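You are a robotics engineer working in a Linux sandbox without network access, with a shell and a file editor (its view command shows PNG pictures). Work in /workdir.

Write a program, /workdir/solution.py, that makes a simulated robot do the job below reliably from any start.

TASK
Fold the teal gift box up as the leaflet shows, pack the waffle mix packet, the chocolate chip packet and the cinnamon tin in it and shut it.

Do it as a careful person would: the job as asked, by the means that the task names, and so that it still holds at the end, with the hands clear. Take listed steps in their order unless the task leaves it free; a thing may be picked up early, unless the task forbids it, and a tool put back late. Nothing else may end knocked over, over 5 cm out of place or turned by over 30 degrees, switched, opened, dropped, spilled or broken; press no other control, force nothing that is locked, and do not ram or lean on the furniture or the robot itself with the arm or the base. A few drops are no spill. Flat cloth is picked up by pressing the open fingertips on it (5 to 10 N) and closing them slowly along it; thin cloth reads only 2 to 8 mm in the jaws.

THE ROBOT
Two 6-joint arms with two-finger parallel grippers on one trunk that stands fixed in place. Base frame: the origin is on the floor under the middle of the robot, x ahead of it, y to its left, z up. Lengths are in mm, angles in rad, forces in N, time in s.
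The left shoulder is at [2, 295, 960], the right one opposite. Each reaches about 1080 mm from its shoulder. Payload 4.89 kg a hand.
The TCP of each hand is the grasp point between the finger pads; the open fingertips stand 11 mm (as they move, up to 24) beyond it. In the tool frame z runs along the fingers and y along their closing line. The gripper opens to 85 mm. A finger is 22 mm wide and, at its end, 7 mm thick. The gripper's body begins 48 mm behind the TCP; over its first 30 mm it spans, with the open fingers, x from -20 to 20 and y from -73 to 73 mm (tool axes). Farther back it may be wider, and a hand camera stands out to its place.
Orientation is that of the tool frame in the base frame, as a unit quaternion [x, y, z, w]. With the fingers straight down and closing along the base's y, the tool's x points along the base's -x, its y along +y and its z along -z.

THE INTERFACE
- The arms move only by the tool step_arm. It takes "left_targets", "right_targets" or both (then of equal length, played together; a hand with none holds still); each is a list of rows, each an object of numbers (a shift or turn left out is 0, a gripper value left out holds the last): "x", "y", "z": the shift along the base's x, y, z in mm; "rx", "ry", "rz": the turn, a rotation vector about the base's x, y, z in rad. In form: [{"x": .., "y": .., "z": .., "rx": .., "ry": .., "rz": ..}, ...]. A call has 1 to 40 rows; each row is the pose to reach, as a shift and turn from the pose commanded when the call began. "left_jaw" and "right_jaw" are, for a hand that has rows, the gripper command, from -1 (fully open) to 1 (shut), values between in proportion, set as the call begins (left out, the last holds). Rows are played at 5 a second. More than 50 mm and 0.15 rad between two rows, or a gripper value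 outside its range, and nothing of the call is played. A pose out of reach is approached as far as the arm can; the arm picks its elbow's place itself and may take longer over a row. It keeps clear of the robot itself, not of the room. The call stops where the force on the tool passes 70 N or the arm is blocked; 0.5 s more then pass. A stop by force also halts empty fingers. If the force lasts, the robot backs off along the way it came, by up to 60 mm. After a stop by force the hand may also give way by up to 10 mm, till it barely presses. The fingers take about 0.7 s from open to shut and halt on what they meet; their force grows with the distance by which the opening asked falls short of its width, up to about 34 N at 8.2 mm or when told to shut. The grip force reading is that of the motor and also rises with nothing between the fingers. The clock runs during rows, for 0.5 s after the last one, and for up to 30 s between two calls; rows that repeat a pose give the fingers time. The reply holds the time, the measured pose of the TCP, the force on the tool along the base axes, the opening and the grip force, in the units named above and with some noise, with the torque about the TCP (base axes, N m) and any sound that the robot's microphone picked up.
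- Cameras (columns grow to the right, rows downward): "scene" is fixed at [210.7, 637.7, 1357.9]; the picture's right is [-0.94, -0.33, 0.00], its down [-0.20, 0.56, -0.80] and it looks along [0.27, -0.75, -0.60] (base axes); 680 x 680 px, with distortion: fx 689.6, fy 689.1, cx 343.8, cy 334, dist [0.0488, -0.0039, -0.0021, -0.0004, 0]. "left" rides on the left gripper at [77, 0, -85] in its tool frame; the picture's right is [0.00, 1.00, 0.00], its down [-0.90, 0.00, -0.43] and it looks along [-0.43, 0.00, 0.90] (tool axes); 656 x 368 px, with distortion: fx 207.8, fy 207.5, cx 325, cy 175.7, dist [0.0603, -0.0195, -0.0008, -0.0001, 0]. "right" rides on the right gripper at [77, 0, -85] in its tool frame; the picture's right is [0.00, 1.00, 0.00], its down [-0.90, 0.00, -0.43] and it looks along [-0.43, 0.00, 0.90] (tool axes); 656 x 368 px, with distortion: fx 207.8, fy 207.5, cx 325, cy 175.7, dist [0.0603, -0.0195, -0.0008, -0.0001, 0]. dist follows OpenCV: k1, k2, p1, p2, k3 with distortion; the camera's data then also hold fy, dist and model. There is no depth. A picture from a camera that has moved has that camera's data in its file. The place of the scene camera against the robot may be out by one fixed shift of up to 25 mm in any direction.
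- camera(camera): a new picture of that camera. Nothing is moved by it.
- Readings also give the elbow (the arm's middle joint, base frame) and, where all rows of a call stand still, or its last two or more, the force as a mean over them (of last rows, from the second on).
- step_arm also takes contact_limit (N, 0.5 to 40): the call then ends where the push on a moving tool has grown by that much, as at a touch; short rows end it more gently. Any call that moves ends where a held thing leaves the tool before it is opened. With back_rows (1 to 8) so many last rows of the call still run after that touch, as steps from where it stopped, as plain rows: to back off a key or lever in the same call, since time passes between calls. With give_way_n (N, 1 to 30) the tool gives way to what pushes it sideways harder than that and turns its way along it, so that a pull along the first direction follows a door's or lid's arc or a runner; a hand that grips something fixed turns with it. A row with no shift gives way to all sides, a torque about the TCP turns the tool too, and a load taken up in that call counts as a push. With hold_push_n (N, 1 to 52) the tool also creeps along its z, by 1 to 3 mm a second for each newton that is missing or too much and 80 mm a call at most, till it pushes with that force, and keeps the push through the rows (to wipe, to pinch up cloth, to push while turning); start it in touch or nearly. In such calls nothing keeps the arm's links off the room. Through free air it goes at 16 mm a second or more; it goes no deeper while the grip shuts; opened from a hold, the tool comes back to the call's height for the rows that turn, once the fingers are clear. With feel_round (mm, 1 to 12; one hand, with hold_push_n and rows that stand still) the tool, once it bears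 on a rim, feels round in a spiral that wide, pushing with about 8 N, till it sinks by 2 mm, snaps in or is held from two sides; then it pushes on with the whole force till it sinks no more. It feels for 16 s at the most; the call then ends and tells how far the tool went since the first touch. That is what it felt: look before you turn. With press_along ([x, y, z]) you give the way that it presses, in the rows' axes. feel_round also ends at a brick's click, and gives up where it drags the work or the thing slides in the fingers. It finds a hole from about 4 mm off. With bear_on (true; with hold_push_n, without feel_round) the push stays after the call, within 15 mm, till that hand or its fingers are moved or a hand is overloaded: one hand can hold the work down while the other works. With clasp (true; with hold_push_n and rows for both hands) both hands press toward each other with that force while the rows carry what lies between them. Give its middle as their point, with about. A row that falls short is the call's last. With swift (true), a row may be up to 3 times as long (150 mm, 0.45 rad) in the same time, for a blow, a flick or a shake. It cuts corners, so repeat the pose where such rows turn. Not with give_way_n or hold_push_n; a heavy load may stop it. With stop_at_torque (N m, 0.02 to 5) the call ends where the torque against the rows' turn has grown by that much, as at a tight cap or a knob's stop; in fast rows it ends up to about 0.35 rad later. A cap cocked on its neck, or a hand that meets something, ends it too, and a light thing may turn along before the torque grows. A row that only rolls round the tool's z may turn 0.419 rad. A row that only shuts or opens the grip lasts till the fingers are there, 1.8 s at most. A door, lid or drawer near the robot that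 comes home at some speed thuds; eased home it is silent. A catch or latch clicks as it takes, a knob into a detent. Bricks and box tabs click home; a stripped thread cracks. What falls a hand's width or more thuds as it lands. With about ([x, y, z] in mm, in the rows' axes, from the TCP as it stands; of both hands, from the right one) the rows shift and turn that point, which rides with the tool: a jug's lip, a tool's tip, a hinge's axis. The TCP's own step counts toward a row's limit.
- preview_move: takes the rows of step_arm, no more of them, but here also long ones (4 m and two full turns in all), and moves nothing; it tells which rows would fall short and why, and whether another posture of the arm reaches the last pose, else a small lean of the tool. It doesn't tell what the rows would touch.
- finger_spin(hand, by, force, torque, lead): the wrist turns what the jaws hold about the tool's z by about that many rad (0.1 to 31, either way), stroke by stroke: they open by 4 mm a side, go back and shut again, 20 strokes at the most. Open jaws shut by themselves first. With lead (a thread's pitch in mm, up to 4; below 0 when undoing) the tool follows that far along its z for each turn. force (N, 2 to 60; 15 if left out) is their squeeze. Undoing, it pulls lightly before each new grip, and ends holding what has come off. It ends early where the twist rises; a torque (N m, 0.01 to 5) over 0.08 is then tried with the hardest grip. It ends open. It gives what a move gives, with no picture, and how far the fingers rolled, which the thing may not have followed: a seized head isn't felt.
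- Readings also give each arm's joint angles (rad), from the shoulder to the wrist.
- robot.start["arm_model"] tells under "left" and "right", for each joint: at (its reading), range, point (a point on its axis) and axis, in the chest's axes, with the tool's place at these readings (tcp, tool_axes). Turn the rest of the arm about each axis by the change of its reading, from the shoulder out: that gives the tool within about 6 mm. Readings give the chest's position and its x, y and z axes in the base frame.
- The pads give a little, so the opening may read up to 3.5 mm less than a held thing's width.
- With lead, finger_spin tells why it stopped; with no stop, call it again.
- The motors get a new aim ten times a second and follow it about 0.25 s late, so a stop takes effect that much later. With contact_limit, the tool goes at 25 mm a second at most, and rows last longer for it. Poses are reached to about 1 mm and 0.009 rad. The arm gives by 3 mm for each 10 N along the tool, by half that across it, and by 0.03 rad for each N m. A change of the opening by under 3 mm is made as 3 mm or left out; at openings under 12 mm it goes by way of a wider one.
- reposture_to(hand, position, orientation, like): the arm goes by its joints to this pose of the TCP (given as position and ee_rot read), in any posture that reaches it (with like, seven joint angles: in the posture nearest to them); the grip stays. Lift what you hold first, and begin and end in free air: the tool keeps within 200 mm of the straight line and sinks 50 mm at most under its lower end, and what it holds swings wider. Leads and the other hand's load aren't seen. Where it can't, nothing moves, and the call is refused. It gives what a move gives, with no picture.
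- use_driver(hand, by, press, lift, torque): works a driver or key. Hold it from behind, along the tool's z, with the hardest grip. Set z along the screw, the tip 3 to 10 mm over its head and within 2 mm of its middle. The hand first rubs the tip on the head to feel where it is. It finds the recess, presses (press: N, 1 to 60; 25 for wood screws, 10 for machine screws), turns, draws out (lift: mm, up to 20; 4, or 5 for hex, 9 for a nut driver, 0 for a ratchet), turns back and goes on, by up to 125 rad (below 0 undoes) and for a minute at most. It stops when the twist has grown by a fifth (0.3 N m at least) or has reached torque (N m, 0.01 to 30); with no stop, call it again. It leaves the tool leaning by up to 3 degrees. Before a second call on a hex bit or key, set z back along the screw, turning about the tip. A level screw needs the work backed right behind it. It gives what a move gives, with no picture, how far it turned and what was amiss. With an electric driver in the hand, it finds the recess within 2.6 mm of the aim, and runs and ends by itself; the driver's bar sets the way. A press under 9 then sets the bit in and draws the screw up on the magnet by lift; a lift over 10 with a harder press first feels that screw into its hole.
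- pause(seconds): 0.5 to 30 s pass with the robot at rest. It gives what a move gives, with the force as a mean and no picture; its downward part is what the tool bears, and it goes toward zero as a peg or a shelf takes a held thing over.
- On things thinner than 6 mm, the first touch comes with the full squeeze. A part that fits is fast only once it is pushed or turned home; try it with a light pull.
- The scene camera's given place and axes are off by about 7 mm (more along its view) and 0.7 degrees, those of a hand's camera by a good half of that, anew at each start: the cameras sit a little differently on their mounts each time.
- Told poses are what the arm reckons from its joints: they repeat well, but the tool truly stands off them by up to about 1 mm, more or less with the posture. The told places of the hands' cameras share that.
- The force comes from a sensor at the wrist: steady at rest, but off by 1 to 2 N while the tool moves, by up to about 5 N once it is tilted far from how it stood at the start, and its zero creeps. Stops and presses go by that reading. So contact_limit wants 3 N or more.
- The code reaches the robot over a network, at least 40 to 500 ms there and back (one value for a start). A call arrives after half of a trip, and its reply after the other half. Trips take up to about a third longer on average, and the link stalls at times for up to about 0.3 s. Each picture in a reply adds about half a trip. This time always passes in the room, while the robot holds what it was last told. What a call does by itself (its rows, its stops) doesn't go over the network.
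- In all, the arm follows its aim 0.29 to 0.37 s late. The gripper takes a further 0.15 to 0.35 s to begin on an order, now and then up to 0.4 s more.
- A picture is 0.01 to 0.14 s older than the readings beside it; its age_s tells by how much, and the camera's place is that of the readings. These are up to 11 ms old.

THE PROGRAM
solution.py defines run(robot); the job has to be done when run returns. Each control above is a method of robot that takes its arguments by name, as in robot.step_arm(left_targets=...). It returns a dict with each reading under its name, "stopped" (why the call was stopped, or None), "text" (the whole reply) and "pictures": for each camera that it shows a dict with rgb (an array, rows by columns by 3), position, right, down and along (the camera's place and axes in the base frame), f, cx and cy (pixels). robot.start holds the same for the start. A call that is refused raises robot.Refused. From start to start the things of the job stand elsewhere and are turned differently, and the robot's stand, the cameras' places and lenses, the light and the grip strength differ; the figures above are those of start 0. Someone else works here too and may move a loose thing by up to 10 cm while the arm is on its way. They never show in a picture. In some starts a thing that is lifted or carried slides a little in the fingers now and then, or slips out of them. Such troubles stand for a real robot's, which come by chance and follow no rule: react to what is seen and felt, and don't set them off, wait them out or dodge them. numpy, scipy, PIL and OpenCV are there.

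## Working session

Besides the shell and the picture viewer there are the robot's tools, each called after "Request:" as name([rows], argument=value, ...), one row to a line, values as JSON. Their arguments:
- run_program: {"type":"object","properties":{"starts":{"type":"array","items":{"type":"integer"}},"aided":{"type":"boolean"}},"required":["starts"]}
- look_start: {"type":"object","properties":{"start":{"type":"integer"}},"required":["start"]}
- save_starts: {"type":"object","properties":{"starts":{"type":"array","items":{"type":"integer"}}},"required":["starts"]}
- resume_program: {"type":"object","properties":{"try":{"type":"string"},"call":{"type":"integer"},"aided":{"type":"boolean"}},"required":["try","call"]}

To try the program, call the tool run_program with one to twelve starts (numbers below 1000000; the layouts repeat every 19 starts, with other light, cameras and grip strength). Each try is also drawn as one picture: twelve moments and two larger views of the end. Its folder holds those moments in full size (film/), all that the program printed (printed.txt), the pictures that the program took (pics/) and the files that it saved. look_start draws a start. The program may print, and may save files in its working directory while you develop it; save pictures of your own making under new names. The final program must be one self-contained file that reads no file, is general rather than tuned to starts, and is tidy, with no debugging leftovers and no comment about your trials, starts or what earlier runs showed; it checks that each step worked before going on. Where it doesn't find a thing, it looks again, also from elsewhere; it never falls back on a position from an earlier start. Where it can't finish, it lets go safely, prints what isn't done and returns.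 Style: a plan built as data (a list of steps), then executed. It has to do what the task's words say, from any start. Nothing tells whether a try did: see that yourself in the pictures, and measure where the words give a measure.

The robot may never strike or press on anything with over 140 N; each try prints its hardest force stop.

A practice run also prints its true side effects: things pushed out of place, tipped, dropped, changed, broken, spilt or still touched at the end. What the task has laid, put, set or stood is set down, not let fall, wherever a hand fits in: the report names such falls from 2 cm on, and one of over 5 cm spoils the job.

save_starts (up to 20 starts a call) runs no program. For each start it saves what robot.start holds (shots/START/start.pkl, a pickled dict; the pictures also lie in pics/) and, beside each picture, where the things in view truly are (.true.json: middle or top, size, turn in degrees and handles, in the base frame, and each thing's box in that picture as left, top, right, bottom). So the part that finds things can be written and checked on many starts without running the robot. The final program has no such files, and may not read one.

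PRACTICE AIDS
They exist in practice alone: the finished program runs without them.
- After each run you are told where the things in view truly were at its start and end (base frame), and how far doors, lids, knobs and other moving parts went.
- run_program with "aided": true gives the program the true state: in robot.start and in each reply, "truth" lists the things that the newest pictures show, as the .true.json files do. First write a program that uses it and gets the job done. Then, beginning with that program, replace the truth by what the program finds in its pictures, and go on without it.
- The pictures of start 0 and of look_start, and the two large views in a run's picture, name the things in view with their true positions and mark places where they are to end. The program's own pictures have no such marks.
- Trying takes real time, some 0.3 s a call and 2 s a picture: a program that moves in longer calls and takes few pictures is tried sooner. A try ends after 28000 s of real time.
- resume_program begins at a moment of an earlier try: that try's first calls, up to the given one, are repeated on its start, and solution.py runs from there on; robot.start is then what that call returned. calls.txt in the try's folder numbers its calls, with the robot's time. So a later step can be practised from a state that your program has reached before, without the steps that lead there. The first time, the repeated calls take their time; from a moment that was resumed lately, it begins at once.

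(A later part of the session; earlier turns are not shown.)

```bash
cd /workdir && cat dev/p0_geom.py dev/p1_vision.py
```

```text
"""Fold the teal gift box, pack the two packets and the tin in it, and shut it.

Lengths are in mm and angles in degrees. The box frame has its origin under the
middle of the floor panel, u toward the lid, v to the left and z up.
"""
from collections import namedtuple

import cv2
import numpy as np
from scipy.spatial.transform import Rotation
import pickle, traceback  #DEV
np.set_printoptions(precision=1, suppress=True, linewidth=200)  #DEV


class Trouble(Exception):
    """A step did not come out as meant."""


# ---------------------------------------------------------------- geometry

def vec(*values):
    return np.array(values, float)


def unit(vectors):
    return vectors / np.maximum(np.linalg.norm(vectors, axis=-1, keepdims=True), 1e-9)


def sin(angle):
    return np.sin(np.radians(angle))


def cos(angle):
    return np.cos(np.radians(angle))


def wrap(angle, period=360):
    return (angle + period / 2) % period - period / 2


def turn(axis, angle):
    """The rotation matrix about a unit axis."""
    x, y, z = axis
    cross = np.array([[0, -z, y], [z, 0, -x], [-y, x, 0]], float)
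    return np.eye(3) + sin(angle) * cross + (1 - cos(angle)) * cross @ cross


def rise(angle):
    """The direction in the u-z plane that is this far above +u."""
    return vec(cos(angle), 0, sin(angle))


X, Y, Z = np.eye(3)

# ---------------------------------------------------------------- the box

CARD = 1.8           # thickness
HALF_U = 55.7        # from the middle to the creases of the front and back wall
HALF_V = 90.8        # from the middle to the creases of the side walls
WALL = 58.2          # height of the walls
EAR_V = 88.5         # from the middle to the creases of the ears
LID = 109.7          # from the lid's crease to that of the tuck flap
WING_V = 82.4        # from the middle to the creases of the lid's wings
SIDES = {1: 'left', -1: 'right'}

Panel = namedtuple('Panel', 'name parent crease axis outline')


def blank_panels():
    """The flat blank as a tree of panels; a positive angle folds a panel up."""
    def whole(half):
        return half + [(u, -v) for u, v in reversed(half)]

    back, tuck = HALF_U + WALL, HALF_U + WALL + LID
    ear = [(58.5, EAR_V), (58.5, 136), (62.5, 140), (96.5, 140), (110.5, 115), (112, EAR_V)]
    wing = [(116.5, WING_V), (121.5, 98), (127.5, 106), (141, 118), (163, 132), (201.5, 132),
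            (219, WING_V)]
    panels = [
        Panel('floor', None, (0, 0), Y, whole([(-HALF_U, HALF_V), (HALF_U, HALF_V)])),
        Panel('front wall', 'floor', (-HALF_U, 0), Y,
              whole([(-103.7, 4), (-108, 9), (-back, 11.3), (-back, EAR_V), (-HALF_U, EAR_V)])),
        Panel('back wall', 'floor', (HALF_U, 0), -Y, whole([(HALF_U, EAR_V), (back, EAR_V)])),
        Panel('lid', 'back wall', (back, 0), -Y, whole([(back, WING_V), (tuck, WING_V)])),
        Panel('tuck flap', 'lid', (tuck, 0), -Y,
              whole([(tuck, 78), (258, 78), (268.5, 73), (274.5, 64.5), (276.5, 56)])),
    ]
    for sign, side in SIDES.items():
        for name, parent, outline in (
                ('front ear', 'front wall', [(-u, v) for u, v in ear]),
                ('back ear', 'back wall', ear),
                ('outer wall', 'floor',
                 [(-56.7, HALF_V), (-56.7, 148.7), (56.7, 148.7), (56.7, HALF_V)]),
                ('wall top', side + ' outer wall',
                 [(-53.6, 148.7), (-53.6, 153.5), (53.6, 153.5), (53.6, 148.7)]),
                ('inner wall', side + ' wall top',
                 [(-53.6, 153.5), (-50.4, 210), (50.4, 210), (53.6, 153.5)]),
                ('lid wing', 'lid', wing)):
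            outline = [(u, sign * v) for u, v in outline]
            panels.append(Panel(f'{side} {name}', parent, outline[0], sign * X, outline))
    return panels


PANELS = blank_panels()
INDEX = {panel.name: k for k, panel in enumerate(PANELS)}
CREASES = [panel.name for panel in PANELS[1:]]
CORNERS = np.array([(u, v, 0) for panel in PANELS for u, v in panel.outline], float)


def panel_raster():
    """Which panel lies at each half millimetre of the flat blank (-1: none)."""
    raster = np.full((1200, 1200), -1, np.int16)
    for k, panel in enumerate(PANELS):
        corners = np.round((np.array(panel.outline) + 300) * 32).astype(np.int32)
        cv2.fillPoly(raster, [corners], k, shift=4)
    return raster


def outline_samples(spacing=4):
    """Points along all panel outlines: panel index, place and outward normal."""
    owners, places, normals = [], [], []
    for k, panel in enumerate(PANELS):
        corners = np.array([(u, v, 0) for u, v in panel.outline], float)
        following = np.roll(corners, -1, axis=0)
        sense = np.sign(np.cross(corners, following)[:, 2].sum())
        for a, b in zip(corners, following):
            count = int(np.linalg.norm(b - a) / spacing)
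            for share in (np.arange(count) + 1) / (count + 1):
                owners.append(k)
                places.append(a + share * (b - a))
                normals.append(sense * np.cross(unit(b - a), Z))
    return np.array(owners), np.array(places), np.array(normals)


RASTER = panel_raster()
EDGE_OWNER, EDGE_PLACE, EDGE_NORMAL = outline_samples()


def flat_box(x, y, z, heading):
    """The state of a box: its place and heading, and the angle of every crease."""
    return dict(x=x, y=y, z=z, heading=heading, **dict.fromkeys(CREASES, 0.0))


def box_frame(box):
    return vec(box['x'], box['y'], box['z']), turn(Z, box['heading'])


def panel_frames(box):
    """Rotations and shifts that take each panel from the flat blank to the base frame."""
    origin, axes = box_frame(box)
    rotations, shifts = [axes], [origin + Z * CARD / 2]
    for panel in PANELS[1:]:
        parent, crease = INDEX[panel.parent], vec(*panel.crease, 0)
        fold = turn(panel.axis, box[panel.name])
        rotations.append(rotations[parent] @ fold)
        shifts.append(shifts[parent] + rotations[parent] @ (crease - fold @ crease))
    return np.array(rotations), np.array(shifts)


def cast(frames, eye, rays):
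    """The first panel that each ray meets (-1: none), and how far away."""
    rotations, shifts = frames
    starts = np.einsum('kji,kj->ki', rotations, eye - shifts)[:, None]
    ways = rays @ rotations
    with np.errstate(divide='ignore', invalid='ignore'):
        reach = np.nan_to_num(-starts[..., 2] / ways[..., 2], posinf=-1, neginf=-1)
    cells = np.clip((starts[..., :2] + reach[..., None] * ways[..., :2] + 300.25) * 2, 0, 1199)
    met = RASTER[cells[..., 1].astype(int), cells[..., 0].astype(int)]
    reach = np.where((met == np.arange(len(PANELS))[:, None]) & (reach > 0), reach, np.inf)
    nearest = reach.min(axis=0)
    return np.where(np.isfinite(nearest), reach.argmin(axis=0), -1), nearest


# ---------------------------------------------------------------- the grippers

def tip_depth(gap):
    """How far the fingertips stand beyond the TCP at this opening."""
    return np.sqrt(57.5 ** 2 - (37 - (85 - gap) / 2) ** 2) - 33


def gripper_balls(gap):
    """Balls (x, y, z, radius in the tool frame) that cover a gripper and its wrist."""
    tip, half = tip_depth(gap), gap / 2
    finger = [(half + 3, tip - 7, 14), (half + 5, tip - 19, 15), (half + 6, tip - 32, 17),
              (half + 18, tip - 47, 23), (half / 2 + 34, -48, 25), (46, -72, 28)]
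    body = [(0, 0, -75, 37), (-35, 0, -98, 32), (0, 0, -120, 48), (0, 0, -165, 50),
            (0, 0, -215, 60), (0, 0, -270, 70), (77, 0, -95, 27)]
    return np.array([(0, sign * y, z, r) for y, z, r in finger for sign in (1, -1)] + body)


# ---------------------------------------------------------------- pictures

class View:
    """One picture of a hand camera, with the places of the grippers that hide parts of it."""

    def __init__(self, picture, mount, balls):
        self.rgb = np.asarray(picture['rgb'], np.float32)
        self.told_eye = np.array(picture['position'], float)
        self.told_axes = np.array([picture[axis] for axis in ('right', 'down', 'along')], float)
        self.focal = vec(picture['f'], picture.get('fy', picture['f']))
        self.centre = vec(picture['cx'], picture['cy'])
        self.lens = np.array(picture.get('dist', [0] * 5), float)
        self.mount = mount
        self.balls = balls[np.linalg.norm(balls[:, :3] - self.told_eye, axis=1) > balls[:, 3]]

    def place(self, mount=None):
        """The camera's true place and axes; mount is its shift and turn from the told ones."""
        mount = self.mount if mount is None else mount
        fix = Rotation.from_rotvec(mount[3:], degrees=True).as_matrix()
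        return self.told_eye + mount[:3] @ self.told_axes, fix @ self.told_axes

    def pixels(self, points):
        """Where points of the base frame show; far outside the picture if they don't."""
        eye, axes = self.place()
        x, y, depth = np.moveaxis((points - eye) @ axes.T, -1, 0)
        ahead = depth > 0.45 * np.hypot(x, y)
        x, y = (np.where(ahead, c / np.maximum(depth, 1e-6), 0) for c in (x, y))
        k1, k2, p1, p2, k3 = self.lens
        r2 = x * x + y * y
        gain = 1 + r2 * (k1 + r2 * (k2 + r2 * k3))
        bent = np.stack([x * gain + 2 * p1 * x * y + p2 * (r2 + 2 * x * x),
                         y * gain + 2 * p2 * x * y + p1 * (r2 + 2 * y * y)], -1)
        return np.where(ahead[..., None], bent * self.focal + self.centre, -99).astype(np.float32)

    def shows(self, points):
        """Which points lie in the picture with no gripper in front of them."""
        pixels = self.pixels(points)
        inside = np.all((pixels > 1) & (pixels < vec(*self.rgb.shape[1::-1]) - 2), axis=-1)
        eye = self.place()[0]
        rays, toward = points - eye, self.balls[:, :3] - eye
        distance = np.linalg.norm(rays, axis=-1, keepdims=True)
        along = rays @ toward.T / distance
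        miss = (toward ** 2).sum(axis=1) - along ** 2
        hidden = (miss < self.balls[:, 3] ** 2) & (along > 0) & (along < distance + 30)
        return inside & ~hidden.any(axis=-1)

    def colours(self, points):
        """The colours at a two-dimensional array of points."""
        return cv2.remap(self.rgb, self.pixels(points), None, cv2.INTER_LINEAR)

    def ray_grid(self, step):
        """Unit rays through an even spread of pixels."""
        rows, columns = self.rgb.shape[:2]
        grid = np.mgrid[3:columns - 3:step, 3:rows - 3:step].reshape(2, -1).T
        plain = cv2.undistortPoints(((grid - self.centre) / self.focal)[:, None],
                                    np.eye(3), self.lens)[:, 0]
        return unit(np.column_stack([plain, np.ones(len(plain))])) @ self.place()[1]


def tealness(colours):
    """From 0 for the table and for grey things to 1 for the card, in light or shade."""
    red, green = colours[..., 0], colours[..., 1]
    return np.clip(((green - red) / (green + red + 8) + 0.02) / 0.18, 0, 1)


# ---------------------------------------------------------------- measuring the box

def find_edges(view, box, reach):
    """Matches the box's outline, as it should show, to the picture within reach pixels.

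    Returns for each match the outline sample, its place on the face toward the camera, the
    weight and, in the camera's axes, the plane of sight in which the edge was found; then the
    number of samples that should show against the surroundings.
    """
    frames = rotations, shifts = panel_frames(box)
    eye, axes = view.place()
    own = rotations[EDGE_OWNER]
    points = np.einsum('nij,nj->ni', own, EDGE_PLACE) + shifts[EDGE_OWNER]
    face = np.sign(np.einsum('ni,ni->n', own[:, :, 2], eye - points))[:, None] * CARD / 2
    points = points + face * own[:, :, 2]
    outward = np.einsum('nij,nj->ni', own, EDGE_NORMAL)
    distance = np.linalg.norm(points - eye, axis=1, keepdims=True)
    across = unit(np.cross(np.cross(outward, own[:, :, 2]), points - eye))
    across *= np.sign(np.einsum('ni,ni->n', across, outward))[:, None]
    pixel = across * distance / view.focal[0]
    middle = points - face * own[:, :, 2]
    before, behind = (cast(frames, eye, middle + side * 2.5 * pixel - eye)[0] for side in (-1, 1))
    free = behind < 0
    bend = np.abs(np.einsum('ni,ni->n', own[:, :, 2], rotations[behind][:, :, 2]))
    fit = (before == EDGE_OWNER) & (free | (bend < cos(35)))
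    fit &= view.shows(points + 3 * pixel) & view.shows(points - 3 * pixel)
    chosen = np.flatnonzero(fit)
    if not len(chosen):
        return chosen, np.zeros((0, 3)), np.zeros(0), np.zeros((0, 3)), 0

    offsets = np.arange(-reach - 3, reach + 3.1, 0.5)
    strips = points[chosen, None] + offsets[:, None] * pixel[chosen, None]
    colours = cv2.blur(view.colours(strips), (3, 1))
    teal, green = tealness(colours), np.log(colours[..., 1] + 12)
    inner, outer = slice(2, -10), slice(10, -2)
    free = free[chosen, None]
    shade = np.abs(green[:, 4:-8] - green[:, 8:-4]) * np.minimum(teal[:, inner], teal[:, outer])
    strength = np.where(free, teal[:, inner] - teal[:, outer], np.minimum(4 * shade, 1))
    signal = np.where(free, colours[..., 1] - colours[..., 0], green)
    slope = signal[:, 5:-7] - signal[:, 7:-5]
    slope = np.where(free, np.maximum(slope, 0), np.abs(slope))
    slope = slope / (slope.max(axis=1, keepdims=True) + 1e-6)
    offsets = offsets[6:-6]
    score = strength * (0.3 + slope) * (1 - 0.4 * np.abs(offsets) / reach)
    best = np.where(view.shows(strips[:, outer]), score, 0).argmax(axis=1)
    near = slope ** 2 * (np.abs(offsets - offsets[best, None]) < 1.6)
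    found = (near * offsets).sum(axis=1) / (near.sum(axis=1) + 1e-9)
    good = (strength[np.arange(len(best)), best] > 0.5) & (np.abs(offsets[best]) < reach)

    chosen, found = chosen[good], found[good, None]
    sight = unit(points[chosen] + found * pixel[chosen] - eye)
    normal = unit(across[chosen] - sight * np.einsum('ni,ni->n', across[chosen], sight)[:, None])
    planes = normal @ axes.T * view.focal[0] / distance[chosen]
    weights = np.where(free[good, 0], 1, 0.5)
    return chosen, EDGE_PLACE[chosen] + face[chosen] * Z, weights, planes, free.sum()


Fit = namedtuple('Fit', 'box doubt matched share')


def fit_box(views, box, leeway, reaches=(10, 6, 4, 3), mounts=()):
    """Adjusts the values named in leeway (each with its spread) till the outline fits.

    The camera mounts given are adjusted too, in place. The result tells the remaining doubt
    of each value, and the number and the share of the silhouette's samples that fit.
    """
    names, count = list(leeway), len(leeway)
    spread = np.concatenate([list(leeway.values())] + [[3, 3, 3, .3, .3, .3]] * len(mounts))
    prior = np.concatenate([[box[name] for name in names], np.zeros(6 * len(mounts))])
    values = np.concatenate([prior[:count], *mounts])

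    def state(values):
        return {**box, **dict(zip(names, values))}

    def misses(values):
        rotations, shifts = panel_frames(state(values))
        trial = {id(mount): values[count + 6 * k:][:6] for k, mount in enumerate(mounts)}
        result = []
        for view, (chosen, places, _, planes, _) in zip(views, matches):
            eye, axes = view.place(trial.get(id(view.mount)))
            owners = EDGE_OWNER[chosen]
            points = np.einsum('nij,nj->ni', rotations[owners], places) + shifts[owners]
            result.append(np.einsum('ni,ni->n', (points - eye) @ axes.T, planes))
        return np.concatenate(result)

    for reach in reaches:
        matches = [find_edges(view, state(values), reach) for view in views]
        trust = np.concatenate([match[2] for match in matches]) ** 2 / 4
        miss = misses(values)
        slopes = np.column_stack([(misses(values + step) - miss) / step.sum()
                                  for step in np.diag(spread / 100)])
        change = np.zeros(len(values))
        for scale in np.geomspace(reach, max(0.7, reach / 5), 6):
            weights = trust / (1 + ((miss + slopes @ change) / scale) ** 2) ** 2
            stiffness = slopes.T @ (weights[:, None] * slopes) + np.diag(spread ** -2.0)
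            change = -np.linalg.solve(stiffness, slopes.T @ (weights * miss)
                                      + (values - prior) / spread ** 2)
        values = values + change
        for k, mount in enumerate(mounts):
            mount[:] = values[count + 6 * k:][:6]
    doubt = np.sqrt(np.diag(np.linalg.inv(stiffness)))
    fit_box.last = (matches, misses(values))  #DEV
    matched = int(((np.abs(misses(values)) < 1.5) & (trust == 1 / 4)).sum())
    expected = sum(match[4] for match in matches)
    return Fit(state(values), dict(zip(names, doubt)), matched, matched / max(expected, 1))


class Silhouette:
    """Scores states of the box by how well they cover the teal in some views."""

    def __init__(self, views, box, step=5):
        self.parts = []
        middle = box_frame(box)[0] + 60 * Z
        for view in views:
            eye, rays = view.place()[0], view.ray_grid(step)
            rays = rays[np.linalg.norm(np.cross(rays, middle - eye), axis=1) < 300]
            rays = rays[view.shows(eye + 300 * rays)]
            if len(rays):
                teal = tealness(view.colours(eye + 300 * rays[:, None]))[:, 0]
                self.parts.append((eye, rays, 2 * teal - 1))

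    def score(self, box):
        frames = panel_frames(box)
        return sum(votes[cast(frames, eye, rays)[0] >= 0].sum() for eye, rays, votes in self.parts)

    def search(self, box, options, rounds=1):
        """Tries the options of each value in turn, and keeps what is clearly better."""
        best = self.score(box)
        for _ in range(rounds):
            for name, values in options.items():
                scores = [self.score({**box, name: value}) for value in values]
                if max(scores) > best + 3:
                    best, box = max(scores), {**box, name: float(values[np.argmax(scores)])}
        return box
```

```bash
cd /workdir && cat dev/p2_scene.py dev/p3_hands.py
```

```text
# ---------------------------------------------------------------- the things on the table

class Grid:
    """Square cells on a level plane; rows go along x and columns along y."""

    def __init__(self, low, high, step):
        self.low, self.step = vec(*low), step
        axes = (np.arange(a, b, step) for a, b in zip(low, high))
        self.xy = np.stack(np.meshgrid(*axes, indexing='ij'), -1).astype(float)

    def points(self, z):
        return np.dstack([self.xy, np.full(self.xy.shape[:2], z)])

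    def shown(self, view, z):
        """The cells that a view shows."""
        coarse = view.shows(self.points(z)[::3, ::3]).astype(np.uint8)
        return cv2.erode(cv2.resize(coarse, self.xy.shape[1::-1]), np.ones((3, 3))) > 0

    def cover(self, outlines):
        """The cells inside any of some outlines."""
        mask = np.zeros(self.xy.shape[:2], np.uint8)
        for outline in outlines:
            cells = (np.asarray(outline)[:, :2] - self.low) / self.step
            cv2.fillPoly(mask, [np.round(cells[:, ::-1] * 16).astype(np.int32)], 1, shift=4)
        return mask > 0

    def room(self, mask):
        """For each cell, the distance to the nearest one outside the mask."""
        return cv2.distanceTransform(np.pad(mask, 1).astype(np.uint8), cv2.DIST_L2,
                                     5)[1:-1, 1:-1] * self.step

    def peak(self, values):
        cell = np.unravel_index(np.argmax(values), values.shape)
        return float(values[cell]), self.xy[cell]


REACHED = (140, -560), (920, 620)     # the part of the table that the hands can work on


def stencil(step, radius):
    return Grid([-(radius // step) * step] * 2, [radius + 0.1] * 2, step)


def placed(points, place, heading):
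    """Points of a thing's own plane in the base frame's x and y."""
    return np.asarray(points, float)[:, :2] @ turn(Z, heading)[:2, :2].T + place[:2]


def blank_outlines(place, heading):
    return [placed(panel.outline, place, heading) for panel in PANELS]


def find_blank(views, z):
    """Roughly where the flat blank lies, or None."""
    grid = Grid(*REACHED, 5)
    votes, seen = 0, 0
    for view in views:
        shown = grid.shown(view, z)
        votes = votes + shown * (2 * tealness(view.colours(grid.points(z))) - 1)
        seen = seen + shown
    votes = (votes / np.maximum(seen, 1)).astype(np.float32)
    found = []
    for heading in range(-180, 180, 4):
        shape = stencil(5, 290).cover(blank_outlines(vec(0, 0), heading)).astype(np.float32)
        match = cv2.filter2D(votes, -1, shape / shape.sum(), borderType=cv2.BORDER_CONSTANT)
        found.append((*grid.peak(match), heading))
    score, place, heading = max(found, key=lambda entry: entry[0])
    return flat_box(*place, z, heading) if score > 0.55 else None


Item = namedtuple('Item', 'name length width height channels')
WAFFLE = Item('waffle mix packet', 80, 44, 18, (0.3, 0.7, -1))
CHOCOLATE = Item('chocolate chip packet', 70, 36, 17, (1, -1, 0))
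TIN = Item('cinnamon tin', 40, 40, 17, (0, 0, -1))
ITEMS = (CHOCOLATE, WAFFLE, TIN)     # the most distinct one first
SURE = 0.36                          # the contrast from which a close view is trusted

Sighting = namedtuple('Sighting', 'place heading score')


def rim_probes(item):
    """Stretches of points on an item's rim, and of points on the white within it."""
    if item is TIN:
        angles = np.arange(0, 360, 7.5).reshape(8, 6)
        around = np.stack([cos(angles), sin(angles)], -1)
        return 23 * around, 16.5 * around
    share = np.linspace(0.05, 0.95, 10)

    def frame(a, b):
        stretches = [[(sign * a * s, side * b) for s in share]
                     for sign in (1, -1) for side in (1, -1)]
        return np.array(stretches + [[(sign * a, b * (2 * s - 1)) for s in share]
                                     for sign in (1, -1)])

    a, b = item.length / 2, item.width / 2
    return frame(a - 1.5, b - 1.2), frame(a - 8.5, b - 8)


def rim_signal(item, colours):
    """High on the item's rim and low on its label."""
    return np.log(colours + 6) @ np.array(item.channels, np.float32)


def weakest(contrasts):
    return np.sort(contrasts, axis=0)[:2].mean(axis=0)


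def find_item(item, view, z, grid, allowed=True):
    """The best match for an item that rests at height z, at a cell of the grid."""
    top = z + item.height
    signal = rim_signal(item, view.colours(grid.points(top)))
    allowed = allowed & (grid.room(grid.shown(view, top)) > item.width / 2)
    rims, labels = rim_probes(item)
    radius = int(item.length / 1.6 / grid.step) + 2
    best = Sighting(vec(0, 0), 0, -1)
    for heading in [0] if item is TIN else range(0, 180, 9):
        contrasts = []
        for rim, label in zip(rims, labels):
            kernel = np.zeros((2 * radius + 1,) * 2, np.float32)
            for points, weight in ((rim, 1), (label, -1)):
                cells = np.round(placed(points, vec(0, 0), heading) / grid.step).astype(int)
                np.add.at(kernel, tuple((cells + radius).T), weight / len(points))
            contrasts.append(cv2.filter2D(signal, -1, kernel))
        score, place = grid.peak(np.where(allowed, weakest(contrasts), -1))
        if score > best.score:
            best = Sighting(place, heading, score)
    return sharpen(item, view, top, best) if best.score > 0 else best


def sharpen(item, view, top, sighting):
    """Refines a sighting to a fraction of a millimetre."""
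    probes = np.array(rim_probes(item))
    heights = np.full(probes.shape[:3], float(top))
    if item is TIN:     # its white side shows too, so the near rim is probed at its foot
        heights[0] -= item.height * (probes[0] @ (view.place()[0][:2] - sighting.place) > 0)

    def contrasts(pose):
        points = np.column_stack([placed(probes.reshape(-1, 2), pose, pose[2]), heights.ravel()])
        rim, label = rim_signal(item, view.colours(points[None])).reshape(probes.shape[:3]).mean(axis=2)
        return rim - label if view.shows(points).mean() > 0.9 else np.full(len(rim), -1.0)

    moves = np.array(np.meshgrid(*[(0, -1, 1)] * 3)).reshape(3, -1).T * (1, 1, item is not TIN)
    pose = vec(*sighting.place, sighting.heading)
    for step in (1.5, 1.5, 1, 0.5):
        pose = max(pose + step * moves,
                   key=lambda trial: np.sqrt(np.maximum(contrasts(trial), 0)).sum())
    return Sighting(pose[:2], pose[2], float(weakest(contrasts(pose))))


def rectangle(u_low, u_high, v_low, v_high):
    return [(u_low, v_low), (u_high, v_low), (u_high, v_high), (u_low, v_high)]


def footprint(item, place, heading, margin=0):
    a, b = item.length / 2 + margin, item.width / 2 + margin
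    if item is TIN:
        return placed([(a * cos(k), a * sin(k)) for k in range(0, 360, 30)], place, 0)
    return placed(rectangle(-a, a, -b, b), place, heading)


def table_edge(layers, start):
    """Going down from row start, the row at which the wood ends all along it."""
    step = layers[:, :-4] - layers[:, 4:]
    change = np.abs(step[..., 0] - step[..., 2]) + 0.2 * np.abs(step[..., 1])
    strength = np.zeros(start)
    for row in range(start):
        known = change[:, row][np.isfinite(change[:, row])]
        if len(known) > 30:
            strength[row] = np.quantile(known, 0.25)
    row = np.flatnonzero(strength >= min(0.6 * strength.max(), 0.25))[-1]
    table_edge.log.append(vec(strength[max(row - 4, 0):row + 1].max(), strength.max(), strength[row + 3:].max(initial=0)) * 10)  #DEV
    return row + 1


table_edge.log = []  #DEV
class Table:
    """The table's near and right edge, and what stands on it besides the things of the job."""

    def __init__(self, views, box):
        self.grid = grid = Grid(*REACHED, 4)
        x, y = grid.xy[..., 0], grid.xy[..., 1]
        apart = grid.room(~grid.cover(blank_outlines(vec(box['x'], box['y']), box['heading'])))
        layers = np.array([np.log(cv2.blur(view.colours(grid.points(box['z'])), (2, 2)) + 6)
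                           for view in views])
        layers[~np.array([grid.shown(view, box['z']) & (apart > 5) for view in views])] = np.nan

        row, column = ((vec(box['x'], box['y']) - grid.low) / grid.step).astype(int)
        row = table_edge(layers[:, :, max(column - 35, 0):column + 110], row)
        column = table_edge(layers[:, row + 3:row + 95].swapaxes(1, 2), column)
        self.near, self.right = grid.xy[row, column]
        self.top = (x > self.near) & (y > self.right)

        bare = self.bare_wood(views, layers, self.top & (apart < 120))
        other = (~bare & (apart > 6) & self.top).astype(np.uint8)
        other = cv2.morphologyEx(other, cv2.MORPH_CLOSE, np.ones((2, 2)))
        cv2.fillPoly(other, cv2.findContours(other, cv2.RETR_EXTERNAL, cv2.CHAIN_APPROX_NONE)[0], 1)
        self.large = cv2.morphologyEx(other, cv2.MORPH_OPEN, np.ones((17, 17))) > 0
        self.clear = (bare | (apart < 8)) & self.top & ~self.large
        beside = self.large & (x < self.near + 340) & (y > box['y'])
        self.left = y[beside].min(initial=REACHED[1][1])

    @staticmethod
    def bare_wood(views, layers, around):
        """The cells that look like those around the blank, each in its brightest view."""
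        tint = np.full(layers.shape[1:], -9.0)
        for view, layer in zip(views, layers):
            wood = layers[[other.mount is view.mount for other in views]][:, around].reshape(-1, 3)
            layer = layer - np.median(wood[wood[:, 1] >= np.nanmedian(wood[:, 1])], axis=0)
            brighter = layer[..., 1] > tint[..., 1]
            tint[brighter] = layer[brighter]
        warmth = tint[..., 0] - tint[..., 2]
        return (warmth > -0.2) & (warmth < 0.45) & (tint[..., 1] > -0.8)

    def far(self, low, high):
        """How far ahead the table is free between two values of y."""
        x, y = self.grid.xy[..., 0], self.grid.xy[..., 1]
        strip = (y > max(low, self.right + 30)) & (y < min(high, self.left - 20))
        return x[self.large & strip & (x > self.near + 340)].min(initial=REACHED[1][0])

    def stations(self):
        """Where the box is to stand for its front wall, for its back wall, and for the rest."""
        y = min(max(20, self.right + 205), self.left - 230)
        far = self.far(y - 110, y + 110)
        x = min(max(self.near + 145, 440), far - 285)
        last_y = max(min(y, self.left - 270, 0), self.right + 150)
        last_x = max(min(self.far(last_y - 130, last_y + 130) - 195, 480), x)
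        return vec(x, y), vec(min(x, far - 315), y), vec(last_x, last_y)

    def slide(self, box, goal):
        """Places and headings by which the flat blank gets to goal, clear of the large things."""
        start, heading = vec(box['x'], box['y']), wrap(box['heading'])
        count = int(max(np.linalg.norm(goal - start) / 20, abs(heading) / 5)) + 2
        middle, way = vec(50, 0, 0)[None], []
        for share in np.linspace(0, 1, count + 1)[1:]:
            turned = heading * (1 - share)
            place = (placed(middle, start, heading) * (1 - share) + placed(middle, goal, 0) * share
                     - placed(middle, vec(0, 0), turned))[0]
            for _ in range(30):
                corners = placed(CORNERS, place, turned)
                tip = corners[corners[:, 0].argmax()]
                excess = vec(tip[0] + 10 - self.far(tip[1] - 100, tip[1] + 100),
                             corners[:, 1].max() + 10 - self.left)
                place = place - np.clip(excess, 0, 5)
            way.append((place, turned))
        return way + [(goal, 0)]

    def needed(self, box):
        """The cells over which the box and the fingertips will pass."""
        first, second, last = self.stations()
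        start, outlines = (vec(box['x'], box['y']), box['heading']), []
        for place, heading in [start, *self.slide(box, first), (second, 0)]:
            outlines += blank_outlines(place, heading)
            outlines.append(placed(rectangle(-95, 95, -180, 180), place, heading))
        outlines += [placed(rectangle(-150, -100, -75, 75), first, 0),
                     placed(rectangle(250, 330, -75, 75), second, 0),
                     placed(rectangle(-25, 25, -245, 245), last, 0),
                     placed(rectangle(-130, 170, -170, 170), last, 0)]
        outlines += [placed(rectangle(-60, 60, -212, 212), place, 0)
                     for place in np.linspace(second, last, 8)]
        return self.grid.cover(outlines)

    def parking(self, item, sightings, needed):
        """A place and heading for an item, out of the way and with room for the fingers."""
        grid, start = self.grid, sightings[item].place
        prints = {other: footprint(other, *seen[:2], 14) for other, seen in sightings.items()}
        clear = (self.clear | grid.cover(prints.values())) & ~self.large
        others = grid.cover(footprint(other, *seen[:2]) for other, seen in sightings.items()
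                            if other is not item)
        free = grid.room(clear & self.top & ~needed & ~others)
        roomy = grid.room((clear | ~self.top) & ~others)
        options = []
        for heading in (0, 90):
            shape = stencil(grid.step, 60)
            body = shape.cover([footprint(item, vec(0, 0), heading)]).astype(np.uint8)
            reach = item.width / 2 + 16
            jaws = shape.cover([placed(rectangle(-11, 11, -reach, reach), vec(0, 0), heading)])
            margin = np.minimum(cv2.erode(free, body), cv2.erode(roomy, jaws.astype(np.uint8)))
            merit = np.minimum(margin, 22) - 0.012 * np.linalg.norm(grid.xy - start, axis=-1)
            merit, place = grid.peak(np.where((margin > 0) & (grid.xy[..., 0] > 330), merit, -99))
            options.append((merit, place, heading))
        merit, place, heading = max(options, key=lambda option: option[0])
        Table.merit = merit  #DEV
        if merit == -99:
            raise Trouble(f'no free place for the {item.name}')
        return place, heading


# ---------------------------------------------------------------- moving the hands

Pose = namedtuple('Pose', 'place axes')
DOWN = np.diag([-1.0, 1.0, -1.0])
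SHUT, OPEN = 0, 85
CAMERA = vec(77, 0, -85)     # in the tool frame


def attitude(pitch=0, lean=0, roll=0):
    """Tool axes in a hand's own frame, in which v points to that hand's side.

    The wrist leans toward +u by pitch and outward by lean. With roll 0 the jaws close along v
    and the camera is toward -u; with roll -90 they close along u and the camera is outside.
    """
    return turn(X, -lean) @ turn(Y, pitch) @ turn(Z, roll) @ DOWN


def tips(gap=SHUT):
    """The point midway between the fingertips, in the tool frame."""
    return vec(0, 0, tip_depth(gap))


def pad(axes, toward, gap):
    """The tip of the inner face of the finger that lies in a direction, in the tool frame."""
    return vec(0, np.sign(axes[:, 1] @ toward) * gap / 2, tip_depth(gap))


def shifted(pose, shift):
    return Pose(pose.place + shift, pose.axes)


def drawn_back(pose, distance):
    return shifted(pose, -distance * pose.axes[:, 2])


def rotation_between(start, end):
    return Rotation.from_matrix(end.axes @ start.axes.T).as_rotvec()


def rows_needed(start, end, step):
    """How many rows of at most step mm and 0.13 rad lead from one pose to another."""
    return max(1, int(np.ceil(max(np.linalg.norm(end.place - start.place) / step,
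                                  np.linalg.norm(rotation_between(start, end)) / 0.13))))


def rows_between(start, end, count):
    twist = rotation_between(start, end)
    return [Pose(start.place + share * (end.place - start.place),
                 Rotation.from_rotvec(share * twist).as_matrix() @ start.axes)
            for share in np.linspace(0, 1, count + 1)[1:]]


def rows_through(start, poses, step):
    return [row for a, b in zip([start, *poses], poses)
            for row in rows_between(a, b, rows_needed(a, b, step))]


def move_together(paths, step):
    """Takes both hands through their poses in step with each other."""
    legs = {hand: list(zip([hand.aim, *poses], poses)) for hand, poses in paths.items()}
    counts = np.max([[rows_needed(*leg, step) for leg in own] for own in legs.values()], axis=0)
    rows = {hand: [row for leg, count in zip(own, counts) for row in rows_between(*leg, count)]
            for hand, own in legs.items()}
    for first in range(0, counts.sum(), 40):
        targets = {}
        for hand in paths:
            targets.update(hand.targets(rows[hand][first:first + 40]))
        reply = hand.job.reply = hand.job.robot.step_arm(**targets)
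        hand.job.told(hand, reply, rows, {})  #DEV
        failed = reply['stopped'] or 'out of reach' in reply['text']
        for hand in paths:
            hand.aim = hand.pose() if failed else rows[hand][first:first + 40][-1]
        if failed:
            raise Trouble('the hands could not move together')


class Hand:
    """One arm. Its own frame is the box frame, mirrored for the right hand."""

    def __init__(self, job, sign):
        self.job, self.sign, self.name = job, sign, SIDES[sign]
        self.mirror = np.diag([1.0, sign, 1.0])
        self.mount = np.zeros(6)
        self.aim = self.pose()
        self.holding = None

    @property
    def other(self):
        return self.job.hands[-self.sign]

    # readings

    def reading(self, name):
        return np.array(self.job.reply[f'{self.name}_{name}'], float)

    def pose(self):
        return Pose(self.reading('position'), Rotation.from_quat(self.reading('ee_rot')).as_matrix())

    def gap(self):
        return float(self.reading('finger_gap'))

    def force(self):
        """The force on the tool in the hand's own frame."""
        steady = f'{self.name}_mean force' in self.job.reply
        return self.reading('mean force' if steady else 'ft_force') @ self.frame()

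    def balls(self, pose=None, gap=None):
        pose = pose or self.pose()
        balls = gripper_balls(np.clip(self.gap() if gap is None else gap, SHUT, OPEN))
        return np.column_stack([balls[:, :3] @ pose.axes.T + pose.place, balls[:, 3]])

    def view(self):
        picture = self.job.robot.camera(camera=self.name)['pictures'][self.name]
        return View(picture, self.mount, np.vstack([self.balls(), self.other.balls()]))

    # poses

    def frame(self):
        return box_frame(self.job.box)[1] @ self.mirror

    def at(self, point, axes, offset=tips()):
        """The pose that puts a point of the tool at a point of the hand's own frame."""
        origin, frame = box_frame(self.job.box)[0], self.frame()
        return Pose(origin + frame @ (np.asarray(point, float) - axes @ offset),
                    frame @ axes @ self.mirror)

    def over(self, place, axes, offset=tips()):
        """The pose that puts a point of the tool at a place in the base frame."""
        return Pose(place - self.mirror @ axes @ offset, self.mirror @ axes @ self.mirror)

    def where(self, offset=tips()):
        """Where a point of the tool is, in the hand's own frame."""
        place, axes = self.pose()
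        return (place + axes @ self.mirror @ offset - box_frame(self.job.box)[0]) @ self.frame()

    def by(self, *shift):
        """The commanded pose, shifted in the hand's own frame."""
        return shifted(self.aim, self.frame() @ vec(*shift))

    def swung(self, pose, point, rotation):
        """A pose turned about a point, both the point and the turn being in the own frame."""
        frame = self.frame()
        centre, rotation = box_frame(self.job.box)[0] + frame @ point, frame @ rotation @ frame.T
        return Pose(centre + rotation @ (pose.place - centre), rotation @ pose.axes)

    # motion

    def targets(self, rows):
        return {f'{self.name}_targets': [
            dict(zip(('x', 'y', 'z', 'rx', 'ry', 'rz'),
                     map(float, [*(row.place - self.aim.place), *rotation_between(self.aim, row)])))
            for row in rows]}

    def play(self, rows, gap, options):
        """One call of the arm. Returns why it stopped early, or None."""
        if gap is not None:
            options = {**options, f'{self.name}_jaw': float(1 - gap / 42.5)}
        reply = self.job.reply = self.job.robot.step_arm(**self.targets(rows), **options)
        self.job.clicks += reply['text'].count('click')
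        self.job.told(self, reply, rows, options)  #DEV
        pose, short = self.pose(), 'out of reach' in reply['text']
        load = pose.axes.T @ self.reading('ft_force')
        astray = np.linalg.norm(load) < 3 and np.linalg.norm(pose.place - rows[-1].place) > 1.6
        if reply['stopped'] and "row's line" in reply['text']:
            way = unit(rows[-1].place - self.aim.place)
            self.aim = shifted(self.aim, way * (way @ (pose.place - self.aim.place)))
        elif reply['stopped'] or short or astray:
            self.aim = pose
        elif 'hold_push_n' in options:
            self.aim = shifted(pose, -pose.axes @ (load * (0.15, 0.15, 0.3)))
        else:
            self.aim = rows[-1]
        if np.linalg.norm(pose.place - rows[-1].place) > 6 and short:
            raise Trouble(f'the {self.name} hand could not reach its aim')
        return reply['text'] if reply['stopped'] else None

    def move(self, *poses, step=40, gap=None, **options):
        """Moves through poses. With a contact_limit, returns whether it touched something."""
        rows = rows_through(self.aim, poses, step)
        for _ in range(30):
            stop = self.play(rows[:40], gap, options)
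            if stop is None:
                rows = rows[40:]
            elif 'changed by as much' in stop:
                return True
            elif 'left the tool' in stop:
                reached = np.argmin([np.linalg.norm(row.place - self.aim.place) for row in rows[:40]])
                rows = rows[reached:]
            else:
                raise Trouble(f'the {self.name} hand met something')
            if not rows:
                return False
            rows = rows_through(self.aim, rows, 45)
        raise Trouble(f'the {self.name} hand keeps stopping')

    def reaches(self, *poses):
        return 'short by' not in self.job.robot.preview_move(**self.targets(poses))['text']

    def lift_to(self, height):
        """Goes straight up, if need be, till the fingertips are this high above the table."""
        missing = height - self.where()[2]
        if missing > 3:
            self.move(self.by(0, 0, missing))

    def stay(self, rows=2, **options):
        self.move(*[self.aim] * rows, **options)

    def grip(self, gap):
        self.stay(1, gap=gap)

    def feel(self, pose, force=3, step=1.5):
        """Moves slowly toward a pose till it touches something."""
        if not self.move(pose, step=step, contact_limit=force):
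            raise Trouble(f'the {self.name} hand felt nothing where it should have')

    def bear_down(self, force):
        """Presses down, and goes on pressing while the other hand works."""
        self.stay(4, hold_push_n=force, bear_on=True, press_along=[0, 0, -1])
```

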